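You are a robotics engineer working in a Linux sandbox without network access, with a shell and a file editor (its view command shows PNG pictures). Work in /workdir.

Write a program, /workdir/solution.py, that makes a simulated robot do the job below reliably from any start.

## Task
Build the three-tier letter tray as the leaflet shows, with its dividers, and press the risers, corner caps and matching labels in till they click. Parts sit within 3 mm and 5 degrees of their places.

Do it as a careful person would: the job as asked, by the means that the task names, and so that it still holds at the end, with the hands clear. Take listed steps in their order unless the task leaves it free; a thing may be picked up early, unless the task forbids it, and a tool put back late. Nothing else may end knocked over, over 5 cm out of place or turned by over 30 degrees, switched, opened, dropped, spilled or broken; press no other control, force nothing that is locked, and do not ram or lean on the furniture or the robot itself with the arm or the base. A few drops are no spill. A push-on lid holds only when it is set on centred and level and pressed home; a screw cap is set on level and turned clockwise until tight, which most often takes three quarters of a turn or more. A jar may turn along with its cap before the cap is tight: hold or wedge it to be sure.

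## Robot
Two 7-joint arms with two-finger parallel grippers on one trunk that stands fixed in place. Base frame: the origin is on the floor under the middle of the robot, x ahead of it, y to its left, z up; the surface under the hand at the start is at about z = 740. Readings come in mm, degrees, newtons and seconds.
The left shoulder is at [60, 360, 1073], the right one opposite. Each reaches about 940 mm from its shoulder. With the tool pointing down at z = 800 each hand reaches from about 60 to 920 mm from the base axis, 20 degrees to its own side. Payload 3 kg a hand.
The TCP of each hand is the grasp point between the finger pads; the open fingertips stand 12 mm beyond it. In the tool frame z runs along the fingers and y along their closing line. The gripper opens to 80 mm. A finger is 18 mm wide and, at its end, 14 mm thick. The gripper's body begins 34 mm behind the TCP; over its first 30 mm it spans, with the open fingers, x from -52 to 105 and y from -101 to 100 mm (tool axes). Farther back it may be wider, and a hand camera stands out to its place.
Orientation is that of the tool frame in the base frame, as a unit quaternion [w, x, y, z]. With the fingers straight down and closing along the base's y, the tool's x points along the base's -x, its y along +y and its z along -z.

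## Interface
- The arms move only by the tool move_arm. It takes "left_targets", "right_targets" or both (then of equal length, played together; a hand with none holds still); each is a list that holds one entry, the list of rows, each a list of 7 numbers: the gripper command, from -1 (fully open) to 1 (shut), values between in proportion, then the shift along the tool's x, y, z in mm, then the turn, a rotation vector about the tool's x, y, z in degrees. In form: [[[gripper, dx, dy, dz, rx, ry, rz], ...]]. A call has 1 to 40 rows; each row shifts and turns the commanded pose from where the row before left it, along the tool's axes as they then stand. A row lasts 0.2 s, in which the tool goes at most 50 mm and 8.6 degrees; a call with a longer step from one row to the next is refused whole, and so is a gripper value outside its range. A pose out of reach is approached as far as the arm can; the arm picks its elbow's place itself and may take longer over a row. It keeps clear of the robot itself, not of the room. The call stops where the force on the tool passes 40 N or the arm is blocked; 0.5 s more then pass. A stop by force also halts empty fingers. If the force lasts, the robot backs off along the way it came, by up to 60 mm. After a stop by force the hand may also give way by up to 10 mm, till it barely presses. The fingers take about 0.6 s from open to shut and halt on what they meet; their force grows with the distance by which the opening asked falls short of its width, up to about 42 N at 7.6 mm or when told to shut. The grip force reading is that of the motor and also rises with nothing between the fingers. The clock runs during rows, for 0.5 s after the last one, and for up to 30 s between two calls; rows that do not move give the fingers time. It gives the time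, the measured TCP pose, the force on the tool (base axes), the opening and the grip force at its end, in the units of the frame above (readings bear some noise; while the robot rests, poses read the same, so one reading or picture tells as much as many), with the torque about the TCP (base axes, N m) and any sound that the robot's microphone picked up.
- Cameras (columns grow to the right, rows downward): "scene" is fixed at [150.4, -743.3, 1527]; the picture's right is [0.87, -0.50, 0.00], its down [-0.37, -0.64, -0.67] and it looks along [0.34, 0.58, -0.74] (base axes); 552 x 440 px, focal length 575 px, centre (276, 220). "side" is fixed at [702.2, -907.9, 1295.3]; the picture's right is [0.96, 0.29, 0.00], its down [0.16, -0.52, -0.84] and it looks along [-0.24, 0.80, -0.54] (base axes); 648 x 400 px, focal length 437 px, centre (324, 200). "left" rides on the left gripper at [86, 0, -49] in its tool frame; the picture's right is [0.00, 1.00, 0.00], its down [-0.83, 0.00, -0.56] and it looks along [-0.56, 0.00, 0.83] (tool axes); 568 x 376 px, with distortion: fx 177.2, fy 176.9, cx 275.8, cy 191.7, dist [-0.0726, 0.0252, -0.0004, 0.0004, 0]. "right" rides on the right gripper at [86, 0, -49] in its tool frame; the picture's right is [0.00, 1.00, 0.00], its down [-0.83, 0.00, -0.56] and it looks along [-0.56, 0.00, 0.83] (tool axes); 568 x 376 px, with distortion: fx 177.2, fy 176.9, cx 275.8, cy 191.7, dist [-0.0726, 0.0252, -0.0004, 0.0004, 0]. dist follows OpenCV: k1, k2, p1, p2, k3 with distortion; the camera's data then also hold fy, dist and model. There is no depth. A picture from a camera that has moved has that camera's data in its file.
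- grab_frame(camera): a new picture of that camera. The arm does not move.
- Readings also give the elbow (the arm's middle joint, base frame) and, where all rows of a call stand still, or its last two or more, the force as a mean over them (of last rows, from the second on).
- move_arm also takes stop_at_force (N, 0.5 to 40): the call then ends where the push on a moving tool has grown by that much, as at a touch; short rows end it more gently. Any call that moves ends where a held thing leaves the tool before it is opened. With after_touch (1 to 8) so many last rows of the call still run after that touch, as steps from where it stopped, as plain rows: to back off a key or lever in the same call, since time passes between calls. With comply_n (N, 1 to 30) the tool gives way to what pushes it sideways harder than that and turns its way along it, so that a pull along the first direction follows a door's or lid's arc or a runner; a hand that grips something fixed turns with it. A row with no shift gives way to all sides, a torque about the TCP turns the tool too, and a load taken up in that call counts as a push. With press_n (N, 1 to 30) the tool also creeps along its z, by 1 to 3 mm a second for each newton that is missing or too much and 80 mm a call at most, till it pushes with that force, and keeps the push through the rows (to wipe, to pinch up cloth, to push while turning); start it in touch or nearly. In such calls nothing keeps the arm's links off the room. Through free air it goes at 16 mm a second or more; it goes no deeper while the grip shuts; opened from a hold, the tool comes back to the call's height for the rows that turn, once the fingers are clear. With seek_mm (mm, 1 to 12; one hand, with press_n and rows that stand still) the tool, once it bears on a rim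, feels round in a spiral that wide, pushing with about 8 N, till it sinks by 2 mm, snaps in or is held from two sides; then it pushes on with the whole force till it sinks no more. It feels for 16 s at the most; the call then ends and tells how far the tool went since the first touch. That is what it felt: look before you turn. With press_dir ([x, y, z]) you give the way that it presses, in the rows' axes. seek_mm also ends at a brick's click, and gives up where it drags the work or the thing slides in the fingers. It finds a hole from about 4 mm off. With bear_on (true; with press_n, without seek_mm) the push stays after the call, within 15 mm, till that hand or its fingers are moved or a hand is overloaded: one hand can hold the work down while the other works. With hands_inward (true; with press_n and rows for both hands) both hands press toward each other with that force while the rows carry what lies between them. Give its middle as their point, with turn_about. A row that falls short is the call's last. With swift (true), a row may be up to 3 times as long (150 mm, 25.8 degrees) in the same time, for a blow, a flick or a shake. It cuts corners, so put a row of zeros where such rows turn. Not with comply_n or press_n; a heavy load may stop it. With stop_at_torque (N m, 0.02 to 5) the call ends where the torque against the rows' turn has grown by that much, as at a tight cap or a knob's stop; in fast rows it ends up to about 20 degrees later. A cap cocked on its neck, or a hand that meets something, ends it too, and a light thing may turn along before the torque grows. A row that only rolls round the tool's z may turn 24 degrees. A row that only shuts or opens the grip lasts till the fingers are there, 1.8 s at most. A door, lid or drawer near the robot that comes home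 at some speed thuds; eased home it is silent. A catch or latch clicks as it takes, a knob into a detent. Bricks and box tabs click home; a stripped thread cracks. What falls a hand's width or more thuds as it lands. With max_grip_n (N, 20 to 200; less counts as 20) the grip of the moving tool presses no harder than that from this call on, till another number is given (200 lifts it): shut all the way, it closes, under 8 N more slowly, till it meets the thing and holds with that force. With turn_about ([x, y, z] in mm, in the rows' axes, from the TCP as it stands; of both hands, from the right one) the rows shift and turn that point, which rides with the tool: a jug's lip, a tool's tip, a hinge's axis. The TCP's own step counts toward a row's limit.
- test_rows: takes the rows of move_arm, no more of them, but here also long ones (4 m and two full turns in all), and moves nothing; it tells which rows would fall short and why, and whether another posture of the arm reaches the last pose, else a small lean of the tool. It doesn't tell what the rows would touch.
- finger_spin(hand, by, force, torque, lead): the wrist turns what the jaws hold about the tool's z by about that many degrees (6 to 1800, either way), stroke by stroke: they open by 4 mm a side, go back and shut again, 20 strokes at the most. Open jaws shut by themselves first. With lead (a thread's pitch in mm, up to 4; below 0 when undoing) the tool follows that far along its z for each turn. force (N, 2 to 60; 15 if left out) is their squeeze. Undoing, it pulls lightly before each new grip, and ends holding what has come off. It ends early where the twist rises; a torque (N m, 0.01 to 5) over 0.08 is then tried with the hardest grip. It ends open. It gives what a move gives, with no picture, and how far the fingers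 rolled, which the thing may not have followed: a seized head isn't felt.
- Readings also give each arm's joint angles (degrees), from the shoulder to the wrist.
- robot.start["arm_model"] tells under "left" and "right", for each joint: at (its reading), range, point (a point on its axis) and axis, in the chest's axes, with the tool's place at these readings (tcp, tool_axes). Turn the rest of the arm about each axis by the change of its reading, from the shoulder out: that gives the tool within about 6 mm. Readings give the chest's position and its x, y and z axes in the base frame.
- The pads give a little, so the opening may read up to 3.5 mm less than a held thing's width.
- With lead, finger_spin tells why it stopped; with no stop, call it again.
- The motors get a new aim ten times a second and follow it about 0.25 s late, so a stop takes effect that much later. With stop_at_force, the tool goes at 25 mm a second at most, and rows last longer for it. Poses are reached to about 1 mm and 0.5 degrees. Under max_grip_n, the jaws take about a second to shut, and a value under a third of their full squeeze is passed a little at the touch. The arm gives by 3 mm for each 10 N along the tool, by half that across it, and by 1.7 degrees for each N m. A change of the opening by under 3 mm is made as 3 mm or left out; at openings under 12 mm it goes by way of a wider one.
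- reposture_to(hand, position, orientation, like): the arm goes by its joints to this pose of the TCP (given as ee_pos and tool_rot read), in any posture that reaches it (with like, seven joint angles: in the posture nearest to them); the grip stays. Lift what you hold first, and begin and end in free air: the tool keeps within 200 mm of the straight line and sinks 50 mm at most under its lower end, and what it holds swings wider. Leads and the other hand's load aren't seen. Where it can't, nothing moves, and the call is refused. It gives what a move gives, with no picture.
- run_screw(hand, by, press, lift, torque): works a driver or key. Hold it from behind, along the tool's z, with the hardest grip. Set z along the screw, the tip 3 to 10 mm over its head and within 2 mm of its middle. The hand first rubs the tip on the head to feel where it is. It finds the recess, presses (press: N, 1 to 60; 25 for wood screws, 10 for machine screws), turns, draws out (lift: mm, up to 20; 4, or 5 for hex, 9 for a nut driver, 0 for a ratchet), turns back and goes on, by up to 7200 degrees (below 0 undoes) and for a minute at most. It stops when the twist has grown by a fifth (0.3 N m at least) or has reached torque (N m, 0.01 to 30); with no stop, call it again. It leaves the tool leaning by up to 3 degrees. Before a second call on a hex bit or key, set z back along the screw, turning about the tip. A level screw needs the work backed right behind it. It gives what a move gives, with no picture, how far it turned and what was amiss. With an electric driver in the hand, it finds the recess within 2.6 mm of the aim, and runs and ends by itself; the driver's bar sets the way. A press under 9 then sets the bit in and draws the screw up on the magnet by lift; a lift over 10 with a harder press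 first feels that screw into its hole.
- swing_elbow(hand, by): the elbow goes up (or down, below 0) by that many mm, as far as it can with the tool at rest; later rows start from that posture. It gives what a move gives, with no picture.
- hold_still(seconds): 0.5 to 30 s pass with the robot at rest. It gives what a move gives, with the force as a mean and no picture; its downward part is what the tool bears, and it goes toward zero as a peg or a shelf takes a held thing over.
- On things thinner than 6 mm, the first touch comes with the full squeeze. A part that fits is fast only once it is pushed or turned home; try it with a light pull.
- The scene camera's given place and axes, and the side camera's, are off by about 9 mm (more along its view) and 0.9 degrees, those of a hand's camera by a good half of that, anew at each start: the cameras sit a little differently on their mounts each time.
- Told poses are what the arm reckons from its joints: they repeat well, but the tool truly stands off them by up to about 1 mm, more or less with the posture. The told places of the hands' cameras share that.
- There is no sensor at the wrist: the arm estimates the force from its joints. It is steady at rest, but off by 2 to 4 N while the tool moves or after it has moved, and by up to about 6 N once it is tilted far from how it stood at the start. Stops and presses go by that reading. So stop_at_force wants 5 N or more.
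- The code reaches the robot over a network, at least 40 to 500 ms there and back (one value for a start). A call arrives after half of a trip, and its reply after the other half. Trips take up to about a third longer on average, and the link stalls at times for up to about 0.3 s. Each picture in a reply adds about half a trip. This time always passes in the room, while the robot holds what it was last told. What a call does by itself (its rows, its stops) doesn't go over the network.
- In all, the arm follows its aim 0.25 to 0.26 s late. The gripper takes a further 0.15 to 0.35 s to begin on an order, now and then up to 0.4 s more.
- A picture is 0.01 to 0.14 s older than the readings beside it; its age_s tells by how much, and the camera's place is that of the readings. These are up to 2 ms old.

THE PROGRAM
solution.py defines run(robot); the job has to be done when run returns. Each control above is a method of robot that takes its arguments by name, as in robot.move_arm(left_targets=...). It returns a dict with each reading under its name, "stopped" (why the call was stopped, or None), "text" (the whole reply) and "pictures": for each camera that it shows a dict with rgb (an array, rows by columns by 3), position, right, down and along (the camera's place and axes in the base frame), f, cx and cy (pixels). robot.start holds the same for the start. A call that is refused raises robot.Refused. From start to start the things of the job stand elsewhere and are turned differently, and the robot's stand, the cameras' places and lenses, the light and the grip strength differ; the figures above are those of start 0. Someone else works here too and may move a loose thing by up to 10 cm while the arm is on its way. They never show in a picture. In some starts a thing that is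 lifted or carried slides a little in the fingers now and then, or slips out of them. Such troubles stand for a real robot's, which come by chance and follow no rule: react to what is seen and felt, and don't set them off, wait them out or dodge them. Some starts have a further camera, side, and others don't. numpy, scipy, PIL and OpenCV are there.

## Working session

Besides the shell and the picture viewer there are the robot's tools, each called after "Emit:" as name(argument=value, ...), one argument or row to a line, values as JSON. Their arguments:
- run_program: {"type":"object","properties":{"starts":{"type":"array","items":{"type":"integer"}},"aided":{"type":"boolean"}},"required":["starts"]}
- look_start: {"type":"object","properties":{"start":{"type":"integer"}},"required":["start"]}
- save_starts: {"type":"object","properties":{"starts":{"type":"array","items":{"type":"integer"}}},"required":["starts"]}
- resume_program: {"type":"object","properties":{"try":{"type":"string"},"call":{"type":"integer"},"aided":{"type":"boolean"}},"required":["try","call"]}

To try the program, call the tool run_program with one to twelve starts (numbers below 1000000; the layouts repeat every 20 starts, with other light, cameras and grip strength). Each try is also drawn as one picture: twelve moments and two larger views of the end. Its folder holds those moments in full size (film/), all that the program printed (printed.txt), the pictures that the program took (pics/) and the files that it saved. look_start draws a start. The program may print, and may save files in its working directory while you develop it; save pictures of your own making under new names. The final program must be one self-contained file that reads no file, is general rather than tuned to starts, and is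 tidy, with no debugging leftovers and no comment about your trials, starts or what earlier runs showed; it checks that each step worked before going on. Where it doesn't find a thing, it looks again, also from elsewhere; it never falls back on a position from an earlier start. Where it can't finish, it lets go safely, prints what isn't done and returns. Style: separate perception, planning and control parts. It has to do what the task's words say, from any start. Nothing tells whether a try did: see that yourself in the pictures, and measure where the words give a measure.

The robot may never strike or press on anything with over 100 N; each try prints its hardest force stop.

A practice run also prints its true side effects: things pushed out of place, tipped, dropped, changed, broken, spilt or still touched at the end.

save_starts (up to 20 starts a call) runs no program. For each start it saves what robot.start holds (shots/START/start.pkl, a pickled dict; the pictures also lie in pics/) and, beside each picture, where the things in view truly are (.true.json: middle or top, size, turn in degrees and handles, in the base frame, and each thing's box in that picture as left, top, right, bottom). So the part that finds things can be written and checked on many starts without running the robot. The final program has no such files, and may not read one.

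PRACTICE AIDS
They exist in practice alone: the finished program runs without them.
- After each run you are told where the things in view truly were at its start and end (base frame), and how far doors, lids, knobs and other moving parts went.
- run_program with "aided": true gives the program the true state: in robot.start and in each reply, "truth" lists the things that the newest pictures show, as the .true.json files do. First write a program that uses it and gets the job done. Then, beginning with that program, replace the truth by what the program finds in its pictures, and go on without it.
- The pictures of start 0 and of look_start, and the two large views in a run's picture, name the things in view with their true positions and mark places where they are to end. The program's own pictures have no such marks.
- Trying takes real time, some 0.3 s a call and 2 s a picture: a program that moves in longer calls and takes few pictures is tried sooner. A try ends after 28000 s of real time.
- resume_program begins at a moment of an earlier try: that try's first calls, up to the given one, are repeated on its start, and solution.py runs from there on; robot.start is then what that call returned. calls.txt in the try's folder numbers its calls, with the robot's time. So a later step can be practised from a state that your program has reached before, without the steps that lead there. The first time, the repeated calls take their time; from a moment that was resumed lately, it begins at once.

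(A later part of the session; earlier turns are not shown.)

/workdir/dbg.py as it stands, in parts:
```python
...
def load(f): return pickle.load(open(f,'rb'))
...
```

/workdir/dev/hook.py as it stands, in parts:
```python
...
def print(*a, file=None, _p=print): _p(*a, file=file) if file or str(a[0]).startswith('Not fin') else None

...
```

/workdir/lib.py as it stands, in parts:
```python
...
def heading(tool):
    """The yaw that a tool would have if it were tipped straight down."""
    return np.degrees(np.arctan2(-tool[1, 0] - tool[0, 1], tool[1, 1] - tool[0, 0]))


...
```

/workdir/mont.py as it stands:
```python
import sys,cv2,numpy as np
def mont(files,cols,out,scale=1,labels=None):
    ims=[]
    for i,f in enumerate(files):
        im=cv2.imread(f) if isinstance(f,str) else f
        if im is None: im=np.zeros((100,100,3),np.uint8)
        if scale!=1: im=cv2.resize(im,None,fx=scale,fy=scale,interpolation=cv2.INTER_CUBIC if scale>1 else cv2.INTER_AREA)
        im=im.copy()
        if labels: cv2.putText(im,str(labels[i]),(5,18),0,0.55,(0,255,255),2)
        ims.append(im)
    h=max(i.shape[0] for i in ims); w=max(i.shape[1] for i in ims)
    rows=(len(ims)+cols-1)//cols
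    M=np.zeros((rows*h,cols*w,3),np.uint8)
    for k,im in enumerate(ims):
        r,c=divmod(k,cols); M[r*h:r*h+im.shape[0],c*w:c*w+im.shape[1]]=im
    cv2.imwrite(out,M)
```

```bash
cd /workdir && cat src/60_job.py src/50_control.py
```

```text
# ============================================================================= job

ATTEMPTS, MOST_BUMPS = 12, 4
# How far each part goes down from first touching its seat, and how hard it is pressed till it clicks.
SINKS = {RISER: RISER_PIN, CAP: CAP_PIN, LABEL: POCKET_TOP - POCKET_FLOOR, DIVIDER: TRAY_HEIGHT - SLOT_FLOOR,
         TRAY: RISER_TOP - RISER_BODY, RIBBED_TRAY: RISER_TOP - RISER_BODY}
PRESSES = {RISER: (21, 25, 29), CAP: (12, 18, 24), LABEL: (18, 23, 28)}
# Where to try next, along the tool's x and y, when a part lands beside its hole.
PECKS = [(0, 0), (0, 0), (0.7, 0), (-0.7, 0), (0, 0.6), (0, -0.6), (1.4, 0), (-1.4, 0),
         (0.7, 0.8), (-0.7, -0.8), (0.7, -0.8), (-0.7, 0.8), (2.3, 0), (-2.3, 0)]


class Job:
    def __init__(self, robot):
        self.scene = Scene()
        self.body = Body(robot, self.scene)
        self.lookout = Lookout(self.body)
        self.steps = list(STEPS)
        self.visits = []            # (side, tool) wherever a hand has set out to take or leave something for this step
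        self.stack_home = None      # where the stack stood before it was slid aside

    # ------------------------------------------------------------ taking and letting go

    def tries(self, side, tool):
        return sum(side == other and norm(difference(tool, there)) < 10 for other, there in self.visits)

    def choose(self, part, plans):
        """The first of the plans that the arms can follow; those that have failed before come last."""
        def tries(plan):
            return self.tries(plan.side, part.pose @ plan.hold.tool)

        for arm in self.body.arms.values():
            self.body.stand_aside(arm)
        return next((plan for plan in fresh_first(itertools.islice(plans, 15), tries) if self.body.can_do(part, plan)), None)

    def close_on(self, arm, part, hold):
        """Shut the jaws on a part, which they centre and square between them."""
        arm.grip(0)
        if abs(arm.opening - hold.width) > hold.slack:
            arm.grip(hold.opening)
            part.sure = False
            raise Trouble(f"the fingers missed the {part.name}")
        off = untwist(inv(arm.tool) @ part.pose @ hold.tool)
        part.attach(arm, twist(off * (1, 0, 1, 0, 1, 0)) @ inv(hold.tool))
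        arm.hold, arm.level = hold, hold.tool if hold.from_top else arm.tool

    def steady(self, arm, cap):
        """Stop a cap that spins on the spot by pinching it for a moment."""
        head = apply(cap.pose, (0, 0, 5))
        pinch = tool_pose((*head[:2], self.scene.floor_under(head) + 3 + FINGER_TIP), heading(arm.tool))
        if np.isfinite(Obstacles(self.scene.apart_from(cap)).cost(arm.side, pinch, 34)):
            arm.asked_opening, cap.sure = 34, False
            arm.move(raised(pinch, 25))
            arm.settle_at(pinch, 1.0)
            for opening in (0, 22, 34):
                arm.grip(opening)
            arm.move(raised(pinch, 25), step=8.0)

    def reach_for(self, part, plan):
        """Bring the open fingers round a part as planned; give that arm."""
        arm, planned = self.body.arms[plan.side], part.pose @ plan.hold.tool
        arm.asked_opening = plan.hold.opening
        self.visits.append((arm.side, planned))
        self.body.travel(arm, short_of(planned, 60 if part.shape in TRAYS else 25))
        if not self.lookout.confirm(arm, part):
            raise Trouble(f"the {part.name} is not where it was")
        moved = difference(part.pose @ plan.hold.tool, planned)
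        if part.shape is CAP and norm(moved[3:]) > 15:
            self.steady(arm, part)
        if norm(moved[:3]) > 10 or norm(moved[3:]) > 15:
            raise Trouble(f"the {part.name} has moved")
        arm.settle_at(part.pose @ plan.hold.tool, 0.5)
        return arm

    def pick(self, part, plan):
        arm = self.reach_for(part, plan)
        if part.shape in (LABEL, DIVIDER) and not plan.hold.from_top and arm.touch(4):
            arm.ease_off(0.2)
        self.close_on(arm, part, plan.hold)
        arm.move(raised(arm.tool, 12), step=4.0)
        return arm

    def hand_over(self, giver, part, plan):
        """Turn a part up and pass it to the other hand; give that arm."""
        taker = self.body.arms[OPPOSITE[giver.side]]
        self.body.travel(giver, plan.goal @ inv(part.local))
        view = giver.look()
        if not refit_held(self.scene, part, view):
            raise Trouble(f"the {part.name} is awry in the fingers")
        if part.shape is RISER and seems_upside_down(self.scene, part, view):
            part.pose = end_for_end(RISER, part.pose)
            raise Trouble("the riser is the wrong way up")
        taker.asked_opening = plan.second.opening
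        grasp = part.pose @ plan.second.tool
        self.body.travel(taker, backed_off(grasp, 150))
        taker.move(backed_off(grasp, 20), step=20.0)
        view = taker.look()
        fit, where = fit_in_hand(part, part.pose, view, [(fingers(round(giver.opening)), giver.tool)], (1, 1, 1, 1, 1, 1))
        if fit.score > 0.5:
            part.pose = at_likely_distance(part, where, view)
        grasp = part.pose @ plan.second.tool
        taker.move(backed_off(grasp, 2), step=4.0, stop_at_force=10)
        for distance in (1, 0):
            taker.move(backed_off(grasp, distance))
        self.close_on(taker, part, plan.second)
        giver.grip(plan.hold.opening)
        giver.move(backed_off(giver.tool, 30), step=5.0)
        self.body.stand_aside(giver)
        return taker

    def let_go(self, arm):
        arm.grip(arm.hold.opening)
        arm.move(short_of(arm.tool, 30), step=8.0)

    def set_down(self, arm, part, goal):
        self.visits.append((arm.side, goal @ inv(part.local)))
        self.body.travel(arm, raised(goal @ inv(part.local), 15))
        if arm.touch(25):
            arm.ease_off()
        part.attach(None)
        part.sure, part.handled = False, True
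        self.let_go(arm)
        if part.shape in SMALL:
            self.lookout.inspect(part)

    # ------------------------------------------------------------ seating

    def look_at_seat(self, arm, part, tray, seat, height):
        """Hold a part over its seat and see where both are."""
        for _ in range(3):
            tool = raised(tray.pose @ seat, height) @ inv(part.local)
            if part.shape in TRAYS:                 # aside, or it would hide the risers
                tool = tool @ pose((0, 55 * np.sign(part.local[1, 3]), 0))
            elif part.shape is DIVIDER:             # aside, or its end would merge with the wall
                tool = shifted(tool, 16 * pose(yaw=heading(tool))[:3, 0])
            elif part.shape is LABEL:               # aside, or its edges would merge with the pocket's
                tool = shifted(tool, -10 * tray.pose[:3, 1])
            self.body.travel(arm, tool)
            view, before = arm.look(), part.local
            by_ends = part.shape is LABEL and arm.hold.width > LABEL_SIZE[2]      # then it tips without showing how far
            if not refit_held(self.scene, part, view) or by_ends and mismatch(LABEL, before, part.local) > 1.3:
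                raise Trouble(f"the {part.name} is awry in the fingers")
            if refit(self.scene, tray, [view], reach=5):
                if turn_if_reversed(self.scene, tray, [view]):
                    raise Trouble(f"the {tray.name} stands the other way round")
                return
            self.lookout.relocate(tray)
            self.body.free(arm.side)
        raise Trouble(f"the {tray.name} does not show under the {part.name}")

    def insert(self, arm, part, tray, seat):
        """Bring the held part into a seat of a tray and press it home."""
        held = arm.hold._replace(tool=inv(part.local))
        _, where = best_seating(self.body.obstacles(arm), arm.side, part.shape, held, tray.pose @ seat)
        if where is None:
            raise Trouble(f"there is no way to seat the {part.name}")
        seat, sink = inv(tray.pose) @ where, SINKS[part.shape]

        def tool_at(height):
            return raised(tray.pose @ seat, height) @ inv(part.local)

        for count, peck in enumerate(PECKS):
            self.look_at_seat(arm, part, tray, seat, sink + (15 if count else 32))
            arm.move(tool_at(sink + 14))
            aside = pose(yaw=heading(arm.tool))[:3, :2] @ peck * (3 if part.shape in TRAYS else 1)
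            arm.settle_at(shifted(tool_at(sink + 1), aside), 0.25)
            if self.push_home(arm, part, tray.pose @ seat, 12 if count < 6 else 17):
                break
            arm.move(raised(arm.tool, (tool_at(sink + 12) - arm.tool)[2, 3]), step=5.0)
        else:
            raise Trouble(f"the {part.name} does not find its seat")
        part.attach(tray, seat)
        part.fitted = True
        self.let_go(arm)
        view = arm.look()
        refit(self.scene, tray, [view])
        if part.shape in TRAYS:
            part.fitted = sits_level(self.scene, part, view)
        elif part.shape is DIVIDER:
            part.fitted = stands_at(self.scene, DIVIDER, part.pose, [view], 0.33) and self.press_ends(arm, part)
        if not part.fitted:
            part.attach(None)
            part.sure = False
            raise Trouble(f"the {part.name} does not sit in its place")

    def press_ends(self, arm, divider):
        """Press both ends of a divider down with the fingertips; give whether both are then at their height."""
        arm.grip(0)
        errors = []
        for along in (-55, 55):
            on_top = tool_pose(apply(divider.pose, (along, 0, DIVIDER_SIZE[2] + FINGER_TIP)), heading(arm.tool))
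            arm.move(at_height(arm.tool, on_top[2, 3] + 24), raised(on_top, 24), step=20.0)
            if arm.touch(30):
                arm.press(10)
            errors.append((arm.tool - on_top)[2, 3])
        arm.move(raised(arm.tool, 30))
        return max(np.abs(errors)) < 3.5

    def push_home(self, arm, part, seat, force):
        """Lower a part that is just over its seat; give whether it went home. Only a part that has sunk is pressed hard."""
        def height():
            return (part.pose - seat)[2, 3]

        arm.clicked, sink = False, SINKS[part.shape]
        if not arm.touch(sink + 7):
            raise Trouble(f"the {part.name} met nothing where its seat should be")
        if part.shape is DIVIDER and height() > 12:       # one end is caught, and a push would only tip it
            return False
        if part.shape not in PRESSES:
            for _ in range(4):
                before = height()
                arm.press(8)
                if height() < 3 or height() > before - 1.5:
                    break
            return height() < 6
        if height() > 3 and not arm.clicked:
            arm.press(force)
        for force in PRESSES[part.shape]:
            if -2.5 < height() < 3.5 and not arm.clicked:
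                arm.press(force)
        if height() < 2 and not arm.clicked and part.shape is not LABEL:
            if refit_held(self.scene, part, arm.look()) and height() < 2:
                if part.shape is RISER:             # only its long pin goes in so easily
                    part.pose = end_for_end(RISER, part.pose)
                raise Trouble(f"the {part.name} goes down without a click")
            return False
        error = height() - (sink - 1.0)
        if height() > 3.5 and abs(error) > 0.7 and not arm.clicked:
            # It rests on the rim, which tells how far from the camera it really is.
            sight = part.pose[:3, 3] - (arm.tool @ arm.mount)[:3, 3]
            part.pose = shifted(part.pose, -np.clip(error, -4, 4) * sight / min(sight[2], -50))
        return arm.clicked

    # ------------------------------------------------------------ the steps

    def shift(self, part, urgent):
        """Move a part to where there is more room; give whether it could be taken at all."""
        plan = self.choose(part, shifting_plans(self.scene, part, self.steps, urgent))
        if plan:
            self.set_down(self.pick(part, plan), part, plan.goal)
            self.lookout.catch_up(self.steps)
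        return plan is not None

    def slide_stack(self, shifts):
        """Slide the stack by its top tray, by the first of these shifts that can be made; give whether one could."""
        base, top = self.scene.stack()[0], self.scene.stack()[-1]
        for shift in shifts:
            way = sliding_way(self.scene, shift)
            plan = way and self.choose(top, sliding_plans(self.scene, shift))
            if plan:
                break
        else:
            return False
        arm = self.reach_for(top, plan)
        arm.grip(0)
        arm.hold, start, top.sure = plan.hold, arm.tool, False
        try:
            arm.move(*(shifted(start, stop) for stop in way), step=4.0, stop_at_force=15)
        finally:
            base.pose = shifted(base.pose, (arm.tool - start)[:3, 3] * (1, 1, 0))
            self.let_go(arm)
        top.sure = refit(self.scene, top, [arm.look()])
        self.lookout.catch_up(self.steps)
        return True

    def dislodge(self, part, urgent):
        """Move a part to where there is more room. If the stack hems it in, that is slid aside first."""
        if not self.shift(part, urgent) and urgent:
            self.stack_home = self.scene["teal tray"].middle if self.stack_home is None else self.stack_home
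            if self.slide_stack(freeing_shifts(self.scene, part)[:4]):
                self.shift(part, urgent)

    def slide_stack_back(self):
        """Bring the stack back to where it stood, once no stray is left there."""
        home = self.stack_home
        if home is not None and all(norm((part.middle - home)[:2]) > 200 for part in self.scene.strays()):
            shift, self.stack_home = home - self.scene["teal tray"].middle, None
            self.slide_stack([share * shift for share in (1, 0.8, 0.5) if share * norm(shift) > 8])

    def make_room(self):
        """Move the parts that cannot be taken to their seats from where they are, now or when the stack has grown."""
        for part in list(self.scene.things):
            wanted = not part.fitted and any(step.name == part.name for step in self.steps)
            if wanted and part.shape in SMALL and (part.shape is not RISER or part.parent is None):
                if not any(seating_plans(*foreseen(self.scene, part, self.steps))):
                    self.dislodge(part, urgent=part.parent is None)

    def fetch(self, seat):
        """Take up a part for the next step; give the arm that holds it ready, and the part."""
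        parts = taking_order(self.scene, self.steps)
        for part in parts:
            plan = self.choose(part, seating_plans(self.scene, part, seat))
            if plan:
                arm = self.pick(part, plan)
                return (self.hand_over(arm, part, plan) if plan.second else arm), part
        self.dislodge(parts[0], urgent=True)
        raise Trouble(f"no {parts[0].name} could be taken from where it was")

    def clear_hands(self):
        """Bring both hands out of the way, and set down what they still hold."""
        self.body.check_loads()
        for arm in self.lookout.free_arms():
            self.body.stand_aside(arm)
        for arm in self.body.arms.values():
            part = self.body.load(arm)
            if part:
                turned, hold = arm.level @ part.local, arm.hold._replace(tool=inv(part.local))
                places = itertools.islice(resting_places(self.scene, part, turned), 80)
                _, goal = best_setting_down(self.body.obstacles(arm), arm.side, hold,
                                            (place for place in places if not self.tries(arm.side, place @ hold.tool)))
                if goal is None:
                    self.body.stand_aside(arm)
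                    goal = resting(part.shape, part.pose, part.middle[:2], self.scene.floor_under(part.middle))
                self.set_down(arm, part, goal)
                self.body.stand_aside(arm)

    def do(self, step):
        tray, self.visits = self.scene[step.tray], []
        for _ in range(ATTEMPTS):
            try:
                self.clear_hands()
                self.lookout.catch_up(self.steps)
                self.make_room()
                self.slide_stack_back()
                arm, part = self.fetch(tray.pose @ step.seat)
                return self.insert(arm, part, tray, step.seat)
            except Trouble as trouble:
                print(f"{step.name}: {trouble}")
                if self.body.bumps > MOST_BUMPS:
                    break
        raise Lost(f"the {step.name} could not be fitted")

    def build(self):
        self.lookout.survey()
        while self.steps:
            self.do(self.steps[0])
            self.steps.pop(0)


def run(robot):
    job = Job(robot)
    try:
        job.build()
    except (Trouble, Lost) as trouble:
        print(f"Not finished, because {trouble}. Left to fit:", ", ".join(step.name for step in job.steps))
    for _ in range(4):
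        with contextlib.suppress(Trouble, Lost):
            job.clear_hands()


# ========================================================================= control

GIVE = 0.3                  # mm that the arm gives for each newton


class Arm:
    """One arm with its gripper and camera. Every move is reckoned from where the tool was last measured."""

    def __init__(self, body, side, start):
        self.body, self.side = body, side
        self.read(start)
        self.asked_opening = self.opening
        self.mount = NOMINAL_MOUNT
        self.hold = None
        self.level = None           # how the tool is turned when what it holds would rest on a table
        self.clicked = False

    @property
    def pose(self):
        """What the hand holds has the arm for its parent."""
        return self.tool

    def read(self, reply):
        w, x, y, z = reply[self.side + "_tool_rot"]
        self.tool = pose(reply[self.side + "_ee_pos"])
        self.tool[:3, :3] = Rotation.from_quat([x, y, z, w]).as_matrix()
        self.force = np.array(reply[self.side + "_force"])
        self.opening = reply[self.side + "_opening"]

    def _rows(self, poses):
        command = float(np.clip(1 - self.asked_opening / 40, -1, 1))
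        return [[command, *map(float, untwist(inv(a) @ b))] for a, b in zip([self.tool] + poses, poses)]

    def _play(self, poses, **options):
        """Send the poses as rows; give whether a force cut them short."""
        rows = self._rows(poses)
        for first in range(0, len(rows), 40):
            reply = self.body.call("move_arm", **{self.side + "_targets": [rows[first:first + 40]]}, **options)
            self.clicked |= any(sound in (reply.get("heard") or "") for sound in ("snap", "click"))
            if "left the tool" in (reply["stopped"] or ""):
                raise Trouble("the part slipped out of the fingers")
            if "out of reach" in reply["text"]:
                raise OutOfReach(f"the {self.side} arm fell short")
            if reply["stopped"]:
                return True
        return False

    def can_follow(self, stops):
        rows = self._rows(between(self.side, [self.tool, *stops], 200.0, 40.0))
        return "fall short" not in self.body.call("test_rows", **{self.side + "_targets": [rows[:40]]})["text"]

    def move(self, *stops, step=45.0, **options):
        """Go through free air."""
        poses = between(self.side, [self.tool, *stops], step)
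        if self._play(poses + poses[-1:], **options):
            self.body.bumps += not options
            raise Trouble(f"the {self.side} hand met something")

    def reposture(self, goal, like):
        x, y, z, w = Rotation.from_matrix(goal[:3, :3]).as_quat()
        self.body.call("reposture_to", hand=self.side, position=goal[:3, 3].tolist(), orientation=[w, x, y, z], like=like)

    def settle_at(self, goal, tolerance):
        """Come to a pose in small steps, each of which makes up for what the last one fell short."""
        self.move(short_of(goal, 4), step=5.0, stop_at_force=10)
        unloaded = self.force
        for distance in (2.5, 1.5, 0.7, 0, 0.7, 0, 0.7, 0):
            self.move(short_of(goal, distance))
            if (self.force - unloaded) @ way_out(goal) > 8:
                return self.ease_off()
            if distance < 1 and norm(difference(goal, self.tool)[:2]) < tolerance:
                break

    def touch(self, depth):
        """Creep down by at most depth; give whether something stopped the tool."""
        return self._play(between(self.side, [self.tool, raised(self.tool, -depth)], 1.0), stop_at_force=5.0)

    def press(self, force):
        """Push straight down and ease off again."""
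        self._play([self.tool] * 10, press_n=force, press_dir=(-self.tool[2, :3]).tolist())
        self.ease_off()

    def ease_off(self, more=0.0):
        self._play([raised(self.tool, 0.9 * GIVE * max(self.force[2], 0) + more)] * 2)

    def grip(self, opening):
        self.asked_opening = opening
        self._play([self.tool])

    def look(self):
        picture = self.body.call("grab_frame", camera=self.side)["pictures"][self.side]
        return View(picture, self.tool[:3, 3], self.opening, self.mount)


class Body:
    """Both arms, moved so that they keep clear of the scene and of each other."""

    def __init__(self, robot, scene):
        self.robot, self.scene = robot, scene
        self.arms = {side: Arm(self, side, robot.start) for side in SIDES}
        self.bumps = 0              # how often a hand has met something where there should have been free air

    def call(self, control, **arguments):
        try:
            reply = getattr(self.robot, control)(**arguments)
        except self.robot.Refused as refusal:
            raise Trouble(f"{control} was refused: {refusal}") from refusal
        for arm in self.arms.values():
            if arm.side + "_ee_pos" in reply:
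                arm.read(reply)
        return reply

    def load(self, arm):
        return next((thing for thing in self.scene.things if thing.parent is arm), None)

    def check_loads(self):
        """Note it if a hand has lost what it held. Till that is found, the hands keep higher than where it was."""
        for arm in self.arms.values():
            part = self.load(arm)
            if part and arm.opening < 0.4 * min(arm.hold.width, 7):
                part.attach(None)
                part.sure = False

    def obstacles(self, arm):
        return Obstacles([(thing.shape, thing.pose) for thing in self.scene.things if thing.root.parent is not arm])

    def travel(self, arm, goal):
        load = self.load(arm)
        arm.move(*self.obstacles(arm).route(arm.side, arm.tool, goal, max(arm.opening, arm.asked_opening),
                                            load and (load.shape, load.local)))

    def stand_aside(self, arm):
        """Leave the middle of the table. An empty hand goes back to its easiest posture; a load stays over the table."""
        side = SIDES[arm.side]
        if self.load(arm):
            with contextlib.suppress(OutOfReach):
                self.travel(arm, shifted(arm.tool, (480, 400 * side, 1000) - arm.tool[:3, 3]))
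            return
        rest = tool_pose((390, 610 * side, 1050), 35 * side)
        if norm(difference(rest, arm.tool)) > 10:
            clear = backed_off(arm.tool, 120 * (norm(lean(arm.tool)) > 30))
            with contextlib.suppress(OutOfReach):
                arm.move(clear, at_height(clear, max(1000, clear[2, 3])), rest)
            arm.reposture(rest, [-35, -20, 0, 143, 0, 57, 0])

    def free(self, side):
        """Get the other arm out of the way of this one."""
        self.stand_aside(self.arms[OPPOSITE[side]])
        return self.arms[side]

    def can_do(self, part, plan):
        """Whether the arms, standing aside, can follow a plan."""
        def over(tool):
            return at_height(tool, max(tool[2, 3] + 60, 950))

        arm, grasp, goal = self.arms[plan.side], part.pose @ plan.hold.tool, plan.goal @ plan.hold.tool
        if not arm.can_follow([at_height(grasp, arm.tool[2, 3]), grasp, over(grasp), over(goal), goal]):
            return False
        if plan.second is None:
            return True
        taking = plan.goal @ plan.second.tool
        return self.arms[OPPOSITE[plan.side]].can_follow([backed_off(taking, 150), taking])
```

```bash
cd /workdir && awk -F'[][]' '$2>=575' runs/037_start497/log.txt | cut -c1-200 | head -40; sed -n '575,672p' runs/037_start497/calls.txt | cut -c1-170 | head -70
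```

```text
[576]   touch [ 0.04 -0.09  8.21] -> [ 0.46 -0.25  1.11] lean 12 True yaw 44.75 44.75 T [ 0.11 -0.01 -0.04]
[577]   # ['heard: snap']
[578]   press (12,) True [ 0.63 -0.3  -0.29]
[581]   refit cream tray [-0.   -0.04  0.    0.    0.   -0.08] 0.73 408
[581] DONE cap
[584] PICK divider [529. 228. 746.] left hd 0 lean 0 w 2.3 cost 2.7  cpu 109
[586]   refit rack [-0.6  -0.66  0.    0.    0.    0.07] 0.96 637
[596]   closed 2.2 [-0.29  0.03  0.  ]
[599]   held divider [ -7.49   1.29   3.35  -0.35 -21.06   0.19] 0.30 97 0.52 True
[599]   refit cream tray [0. 0. 0. 0. 0. 0.] 0.10 90
[609]   refit cream tray [0. 0. 0. 0. 0. 0.] 0.21 421
[609]   refit cream tray [0. 0. 0. 0. 0. 0.] 0.20 425
[609]   refit cream tray [0. 0. 0. 0. 0. 0.] 0.18 362
[609]   refit cream tray [0. 0. 0. 0. 0. 0.] 0.16 386
[609]   refit cream tray [0. 0. 0. 0. 0. 0.] 0.16 355
[609]   refit cream tray [0. 0. 0. 0. 0. 0.] 0.20 461
[625]   refit cream tray [0. 0. 0. 0. 0. 0.] 0.22 431
[625]   refit cream tray [-1.95 -1.41  0.    0.    0.   -2.58] 0.63 884
[629]   held divider [39.57 -0.24 14.03 -0.04 55.11  0.02] 0.14 52 0.46 True
[629]   refit cream tray [0. 0. 0. 0. 0. 0.] 0.10 63
[639]   refit cream tray [0. 0. 0. 0. 0. 0.] 0.17 359
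[639]   refit cream tray [0. 0. 0. 0. 0. 0.] 0.21 366
[639]   refit cream tray [0. 0. 0. 0. 0. 0.] 0.20 417
[639]   refit cream tray [0. 0. 0. 0. 0. 0.] 0.23 443
[639]   refit cream tray [0. 0. 0. 0. 0. 0.] 0.17 304
[639]   refit cream tray [0. 0. 0. 0. 0. 0.] 0.16 370
[655]   refit cream tray [0. 0. 0. 0. 0. 0.] 0.19 411
[655]   refit cream tray [0. 0. 0. 0. 0. 0.] 0.20 373
[655]   refit cream tray [0. 0. 0. 0. 0. 0.] 0.22 353
[655]   refit cream tray [0. 0. 0. 0. 0. 0.] 0.20 374
[655]   refit cream tray [0. 0. 0. 0. 0. 0.] 0.16 397
[655]   refit cream tray [0. 0. 0. 0. 0. 0.] 0.21 339
[671]   refit cream tray [0. 0. 0. 0. 0. 0.] 0.30 253
[671]   refit cream tray [0. 0. 0. 0. 0. 0.] 0.26 216
[671]   refit cream tray [0. 0. 0. 0. 0. 0.] 0.18 153
[671]   refit cream tray [0. 0. 0. 0. 0. 0.] 0.20 154
[671]   refit cream tray [0. 0. 0. 0. 0. 0.] 0.19 141
[671]   refit cream tray [0. 0. 0. 0. 0. 0.] 0.18 161
[671] TROUBLE LOST the cream tray is not to be found
[673] SETDOWN divider [429. 410. 783.]
575 967.9 s move_arm
576 971.1 s move_arm
577 973.7 s move_arm
578 974.7 s move_arm
579 976.3 s move_arm
580 977.9 s move_arm
581 978.0 s grab_frame
582 982.3 s move_arm
583 983.7 s reposture_to
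584 983.9 s test_rows
585 988.7 s move_arm
586 988.8 s grab_frame
587 991.1 s move_arm
588 992.1 s move_arm
589 993.1 s move_arm
590 994.1 s move_arm
591 995.1 s move_arm
592 996.1 s move_arm
593 997.1 s move_arm
594 998.1 s move_arm
595 999.1 s move_arm
596 1000.1 s move_arm
597 1001.5 s move_arm
598 1005.7 s move_arm
599 1005.8 s grab_frame
600 1010.0 s move_arm
601 1015.4 s move_arm
602 1016.4 s move_arm
603 1016.4 s grab_frame
604 1020.5 s move_arm
605 1021.5 s move_arm
606 1021.6 s grab_frame
607 1025.0 s move_arm
608 1026.0 s move_arm
609 1026.1 s grab_frame
610 1036.9 s move_arm
611 1040.5 s move_arm
612 1041.5 s move_arm
613 1041.6 s grab_frame
614 1044.3 s move_arm
615 1045.3 s move_arm
616 1045.4 s grab_frame
617 1050.2 s move_arm
618 1051.2 s move_arm
619 1051.3 s grab_frame
620 1056.2 s move_arm
621 1057.2 s move_arm
622 1057.3 s grab_frame
623 1059.9 s move_arm
624 1060.9 s move_arm
625 1061.0 s grab_frame
626 1068.6 s move_arm
627 1069.6 s reposture_to
628 1073.0 s move_arm
629 1073.1 s grab_frame
630 1077.6 s move_arm
631 1081.8 s move_arm
632 1082.8 s move_arm
633 1082.9 s grab_frame
634 1086.9 s move_arm
635 1087.9 s move_arm
636 1088.0 s grab_frame
637 1091.3 s move_arm
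638 1092.3 s move_arm
639 1092.4 s grab_frame
640 1102.3 s move_arm
641 1105.6 s move_arm
642 1106.6 s move_arm
643 1106.7 s grab_frame
644 1109.7 s move_arm
```

View /workdir/runs/037_start497/film.png

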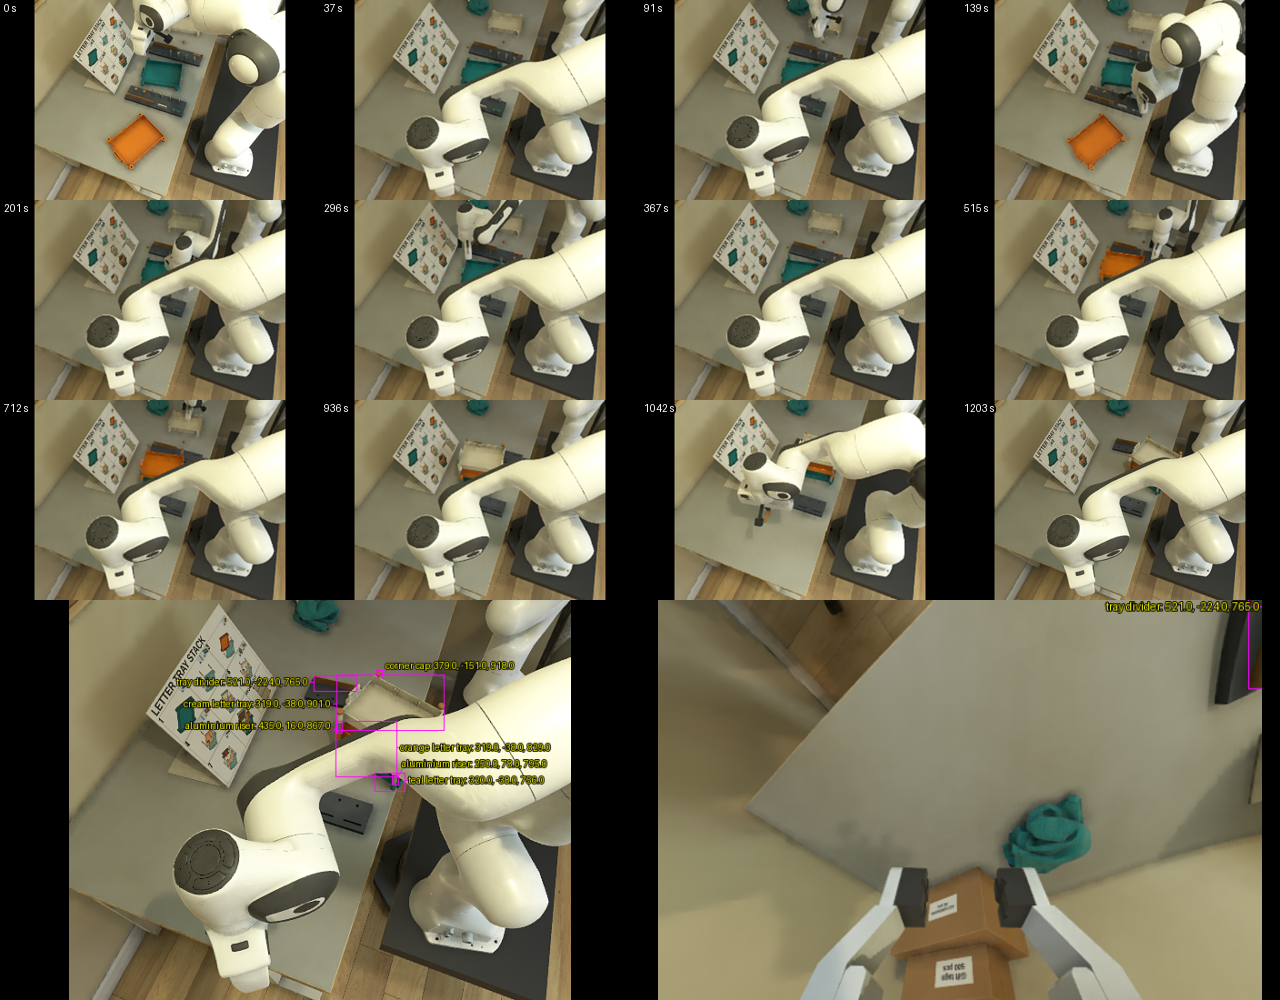

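```bash
cd /workdir && cat > t115.py <<'EOF'
from dbg import *
import glob,sys
d=sys.argv[1]; c0=int(sys.argv[2]); c1=int(sys.argv[3]); names=sys.argv[4].split(',')
for f in sorted(glob.glob(d+'/v*.pkl')):
    r=load(f)
    if c0<=r['call']<=c1:
        print(r['call'],r['side'][0],r['tool'][:3,3].round(),round(heading(r['tool'])),[(t['name'][:6],[round(x) for x in t['centre']],t.get('turn_deg',t.get('turn'))) for t in r['truth'] or [] if any(n in t['name'] for n in names)])
EOF
python3 t115.py runs/037_start497 575 680 "cream letter,divider" | cut -c1-230; cat dev/hook.py | head -60
```

```text
581 l [557. 126. 959.] -6 [('cream ', [480, 24, 901], None), ('tray d', [528, 227, 765], None), ('tray d', [528, -187, 765], None)]
586 l [504. 227. 809.] 0 [('cream ', [480, 24, 901], None), ('tray d', [528, 227, 765], None), ('tray d', [528, -187, 765], None)]
599 l [503.  37. 986.] -80 [('cream ', [409, -60, 901], None), ('tray d', [510, 19, 948], None), ('tray d', [521, -223, 765], None)]
603 r [494.  64. 986.] 0 [('cream ', [407, -58, 901], None), ('tray d', [485, 381, 963], None), ('tray d', [521, -223, 765], None)]
606 r [512.  28. 965.] 80 [('cream ', [407, -58, 901], None), ('tray d', [485, 382, 963], None), ('tray d', [521, -223, 765], None)]
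609 r [591.  66. 960.] 20 [('cream ', [407, -58, 901], None), ('tray d', [485, 382, 963], None), ('tray d', [521, -223, 765], None)]
613 r [ 534. -450.  986.] 0 [('cream ', [407, -58, 901], None), ('tray d', [483, 381, 963], None), ('tray d', [521, -223, 765], None)]
616 r [ 495. -230.  985.] 0 [('cream ', [407, -58, 901], None), ('tray d', [483, 381, 963], None), ('tray d', [521, -223, 765], None)]
619 r [490. -26. 975.] 90 [('cream ', [407, -58, 901], None), ('tray d', [483, 381, 963], None), ('tray d', [521, -223, 765], None)]
622 r [ 604. -190.  915.] 0 [('cream ', [407, -58, 901], None), ('tray d', [483, 381, 963], None), ('tray d', [521, -223, 765], None)]
625 r [ 414. -191.  915.] 0 [('cream ', [326, -32, 901], None), ('tray d', [483, 381, 963], None), ('tray d', [521, -223, 765], None)]
629 l [429. -56. 996.] -86 [('cream ', [318, -38, 901], None), ('tray d', [429, -60, 954], None), ('tray d', [521, -224, 765], None)]
633 r [422. -18. 985.] 0 [('cream ', [319, -38, 901], None), ('tray d', [481, 395, 957], None), ('tray d', [521, -224, 765], None)]
636 r [438. -54. 965.] 80 [('cream ', [319, -38, 901], None), ('tray d', [481, 395, 957], None), ('tray d', [521, -224, 765], None)]
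639 r [517. -16. 960.] 20 [('cream ', [319, -38, 901], None), ('tray d', [481, 395, 957], None), ('tray d', [521, -224, 765], None)]
643 r [ 533. -450.  986.] 0 [('cream ', [319, -38, 901], None), ('tray d', [480, 396, 958], None), ('tray d', [521, -224, 765], None)]
646 r [ 494. -230.  985.] 0 [('cream ', [319, -38, 901], None), ('tray d', [480, 396, 958], None), ('tray d', [521, -224, 765], None)]
649 r [490. -26. 975.] 90 [('cream ', [319, -38, 901], None), ('tray d', [480, 397, 958], None), ('tray d', [521, -224, 765], None)]
652 r [ 604. -190.  916.] 0 [('cream ', [319, -38, 901], None), ('tray d', [480, 396, 958], None), ('tray d', [521, -224, 765], None)]
655 r [ 414. -190.  946.] 0 [('cream ', [319, -38, 901], None), ('tray d', [480, 397, 958], None), ('tray d', [521, -224, 765], None)]
659 r [ 435. -368.  925.] 30 [('cream ', [319, -38, 901], None), ('tray d', [480, 396, 958], None), ('tray d', [521, -224, 765], None)]
662 r [ 620. -391.  925.] -20 [('cream ', [319, -38, 901], None), ('tray d', [480, 396, 958], None), ('tray d', [521, -224, 765], None)]
665 r [ 451. -226.  895.] 90 [('cream ', [319, -38, 901], None), ('tray d', [480, 396, 958], None), ('tray d', [521, -224, 765], None)]
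668 r [621. -38. 935.] 20 [('cream ', [319, -38, 901], None), ('tray d', [480, 396, 958], None), ('tray d', [521, -224, 765], None)]
671 r [419.  11. 934.] 40 [('cream ', [319, -38, 901], None), ('tray d', [480, 396, 958], None), ('tray d', [521, -224, 765], None)]


import pickle, time, sys, traceback, os
np.set_printoptions(precision=2, suppress=True, linewidth=200)
JOB, CALLS, CUR = [], [0], {}
def dump_scene(scene):
    return [(t.name, t.pose, scene.things.index(t.parent) if t.parent in scene.things else None, t.row) for t in scene.things]
def say(*a): print(f'[{CALLS[0]}]', *a, file=open('log.txt', 'a'))
def wrap_(owner, name):
    def deco(new):
        old = owner[name] if isinstance(owner, dict) else getattr(owner, name)
        f = lambda *a, **k: new(old, *a, **k)
        if isinstance(owner, dict): owner[name] = f
        else: setattr(owner, name, f)
    return deco
G = globals()
@wrap_(Body, 'call')
def _(old, self, n, **k):
    CALLS[0] += 1; rep = old(self, n, **k)
    if 'left_ft_torque' in rep: CUR['rep'] = rep
    if 'truth' in rep: CUR['truth'] = rep['truth']
    if n == 'grab_frame':
        arm = self.arms[k['camera']]
        by = [f.name for f in traceback.extract_stack() if f.name not in ('<lambda>', '_')][-6:]
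        pickle.dump(dict(pic=rep['pictures'][arm.side], open=arm.opening, mount=arm.mount, tool=arm.tool, side=arm.side, call=CALLS[0], scene=dump_scene(self.scene), truth=rep.get('truth'), by=by), open(f'v{CALLS[0]:04d}.pkl', 'wb'))
    elif n == 'test_rows':
        if 'short' in rep['text']: say('  test', rep['text'][:200])
    else:
        print(CALLS[0], n, *[np.round(np.r_[rep[h + '_ee_pos'], rep[h + '_joint angles']]).astype(int).tolist() for h in SIDES if h + '_ee_pos' in rep], file=open('joints.txt', 'a'))
        extra = [l for l in rep['text'].split('\n') if l and not l.startswith(('stops so', 'left_', 'right_', 'time_s', 'chest', 'left joints', 'right joints', 'truth'))]
        if extra and not (k.get('stop_at_force') == 5.0 and len(extra) == 1 and 'stopped' in extra[0]): say('  #', str(extra)[:260])
    return rep
@wrap_(Job, '__init__')
def _(old, self, robot): JOB[:] = [self]; old(self, robot)
@wrap_(Trouble, '__init__')
def _(old, self, *a): say('TROUBLE', *a); old(self, *a)
@wrap_(Lost, '__init__')
def _(old, self, *a): say('TROUBLE LOST', *a); old(self, *a)
@wrap_(G, 'locate')
def _(old, *a, **k): CUR['fit'] = old(*a, **k); return CUR['fit']
@wrap_(G, 'refit')
def _(old, scene, thing, *a, **k):
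    p = thing.pose; r = old(scene, thing, *a, **k); f = CUR['fit']; say('  refit', thing.name, difference(thing.pose, p), f'{f.score:.2f} {f.support:.0f}'); return r
@wrap_(G, 'fit_in_hand')
def _(old, part, *a): r = old(part, *a); CUR.setdefault('hand', []).append(r[0]); say('  inhand', part.name, difference(r[1], part.pose), f'{r[0].score:.2f} {r[0].support:.0f}') if len(a[2]) == 1 else 0; return r
@wrap_(G, 'refit_held')
def _(old, scene, part, view):
    CUR['hand'] = []; p = part.local; r = old(scene, part, view); f = CUR['hand'][0]; say('  held', part.name, difference(part.local, p), f'{f.score:.2f} {f.support:.0f} {max(f.score for f in CUR["hand"]):.2f}', r); return r
@wrap_(G, 'fit_cap')
def _(old, *a): r = old(*a); say('  cap', round(r[0], 2), r[1][:3, 3], 'tilt', round(tilt_of(r[1])), 'yaw', round(yaw_of(r[1] @ pitched(-tilt_of(r[1]))))); return r
@wrap_(G, 'fit_fallen')
def _(old, scene, part, *a): r = old(scene, part, *a); say('  fallen', part.name, round(r[0], 2), apply(r[1], part.shape.middle), 'z', r[1][:3, 2], 'x', r[1][:3, 0]); return r
@wrap_(G, 'likely_places')
def _(old, scene, part, *a): r = old(scene, part, *a); say('  likely', [apply(w, part.shape.middle).round().tolist() for w in r[:4]]); return r
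@wrap_(Job, 'pick')
def _(old, self, part, plan):
    p, g = part.pose, part.pose @ plan.hold.tool
    say('PICK', part.name, p[:3, 3].round(), plan.side, 'hd', round(heading(g)), 'lean', round(norm(lean(g))), 'w', plan.hold.width, 'cost', round(plan.cost, 1), 'HANDOVER' * bool(plan.second), 'cpu', round(time.process_time()))
    return old(self, part, plan)
@wrap_(Job, 'close_on')
```

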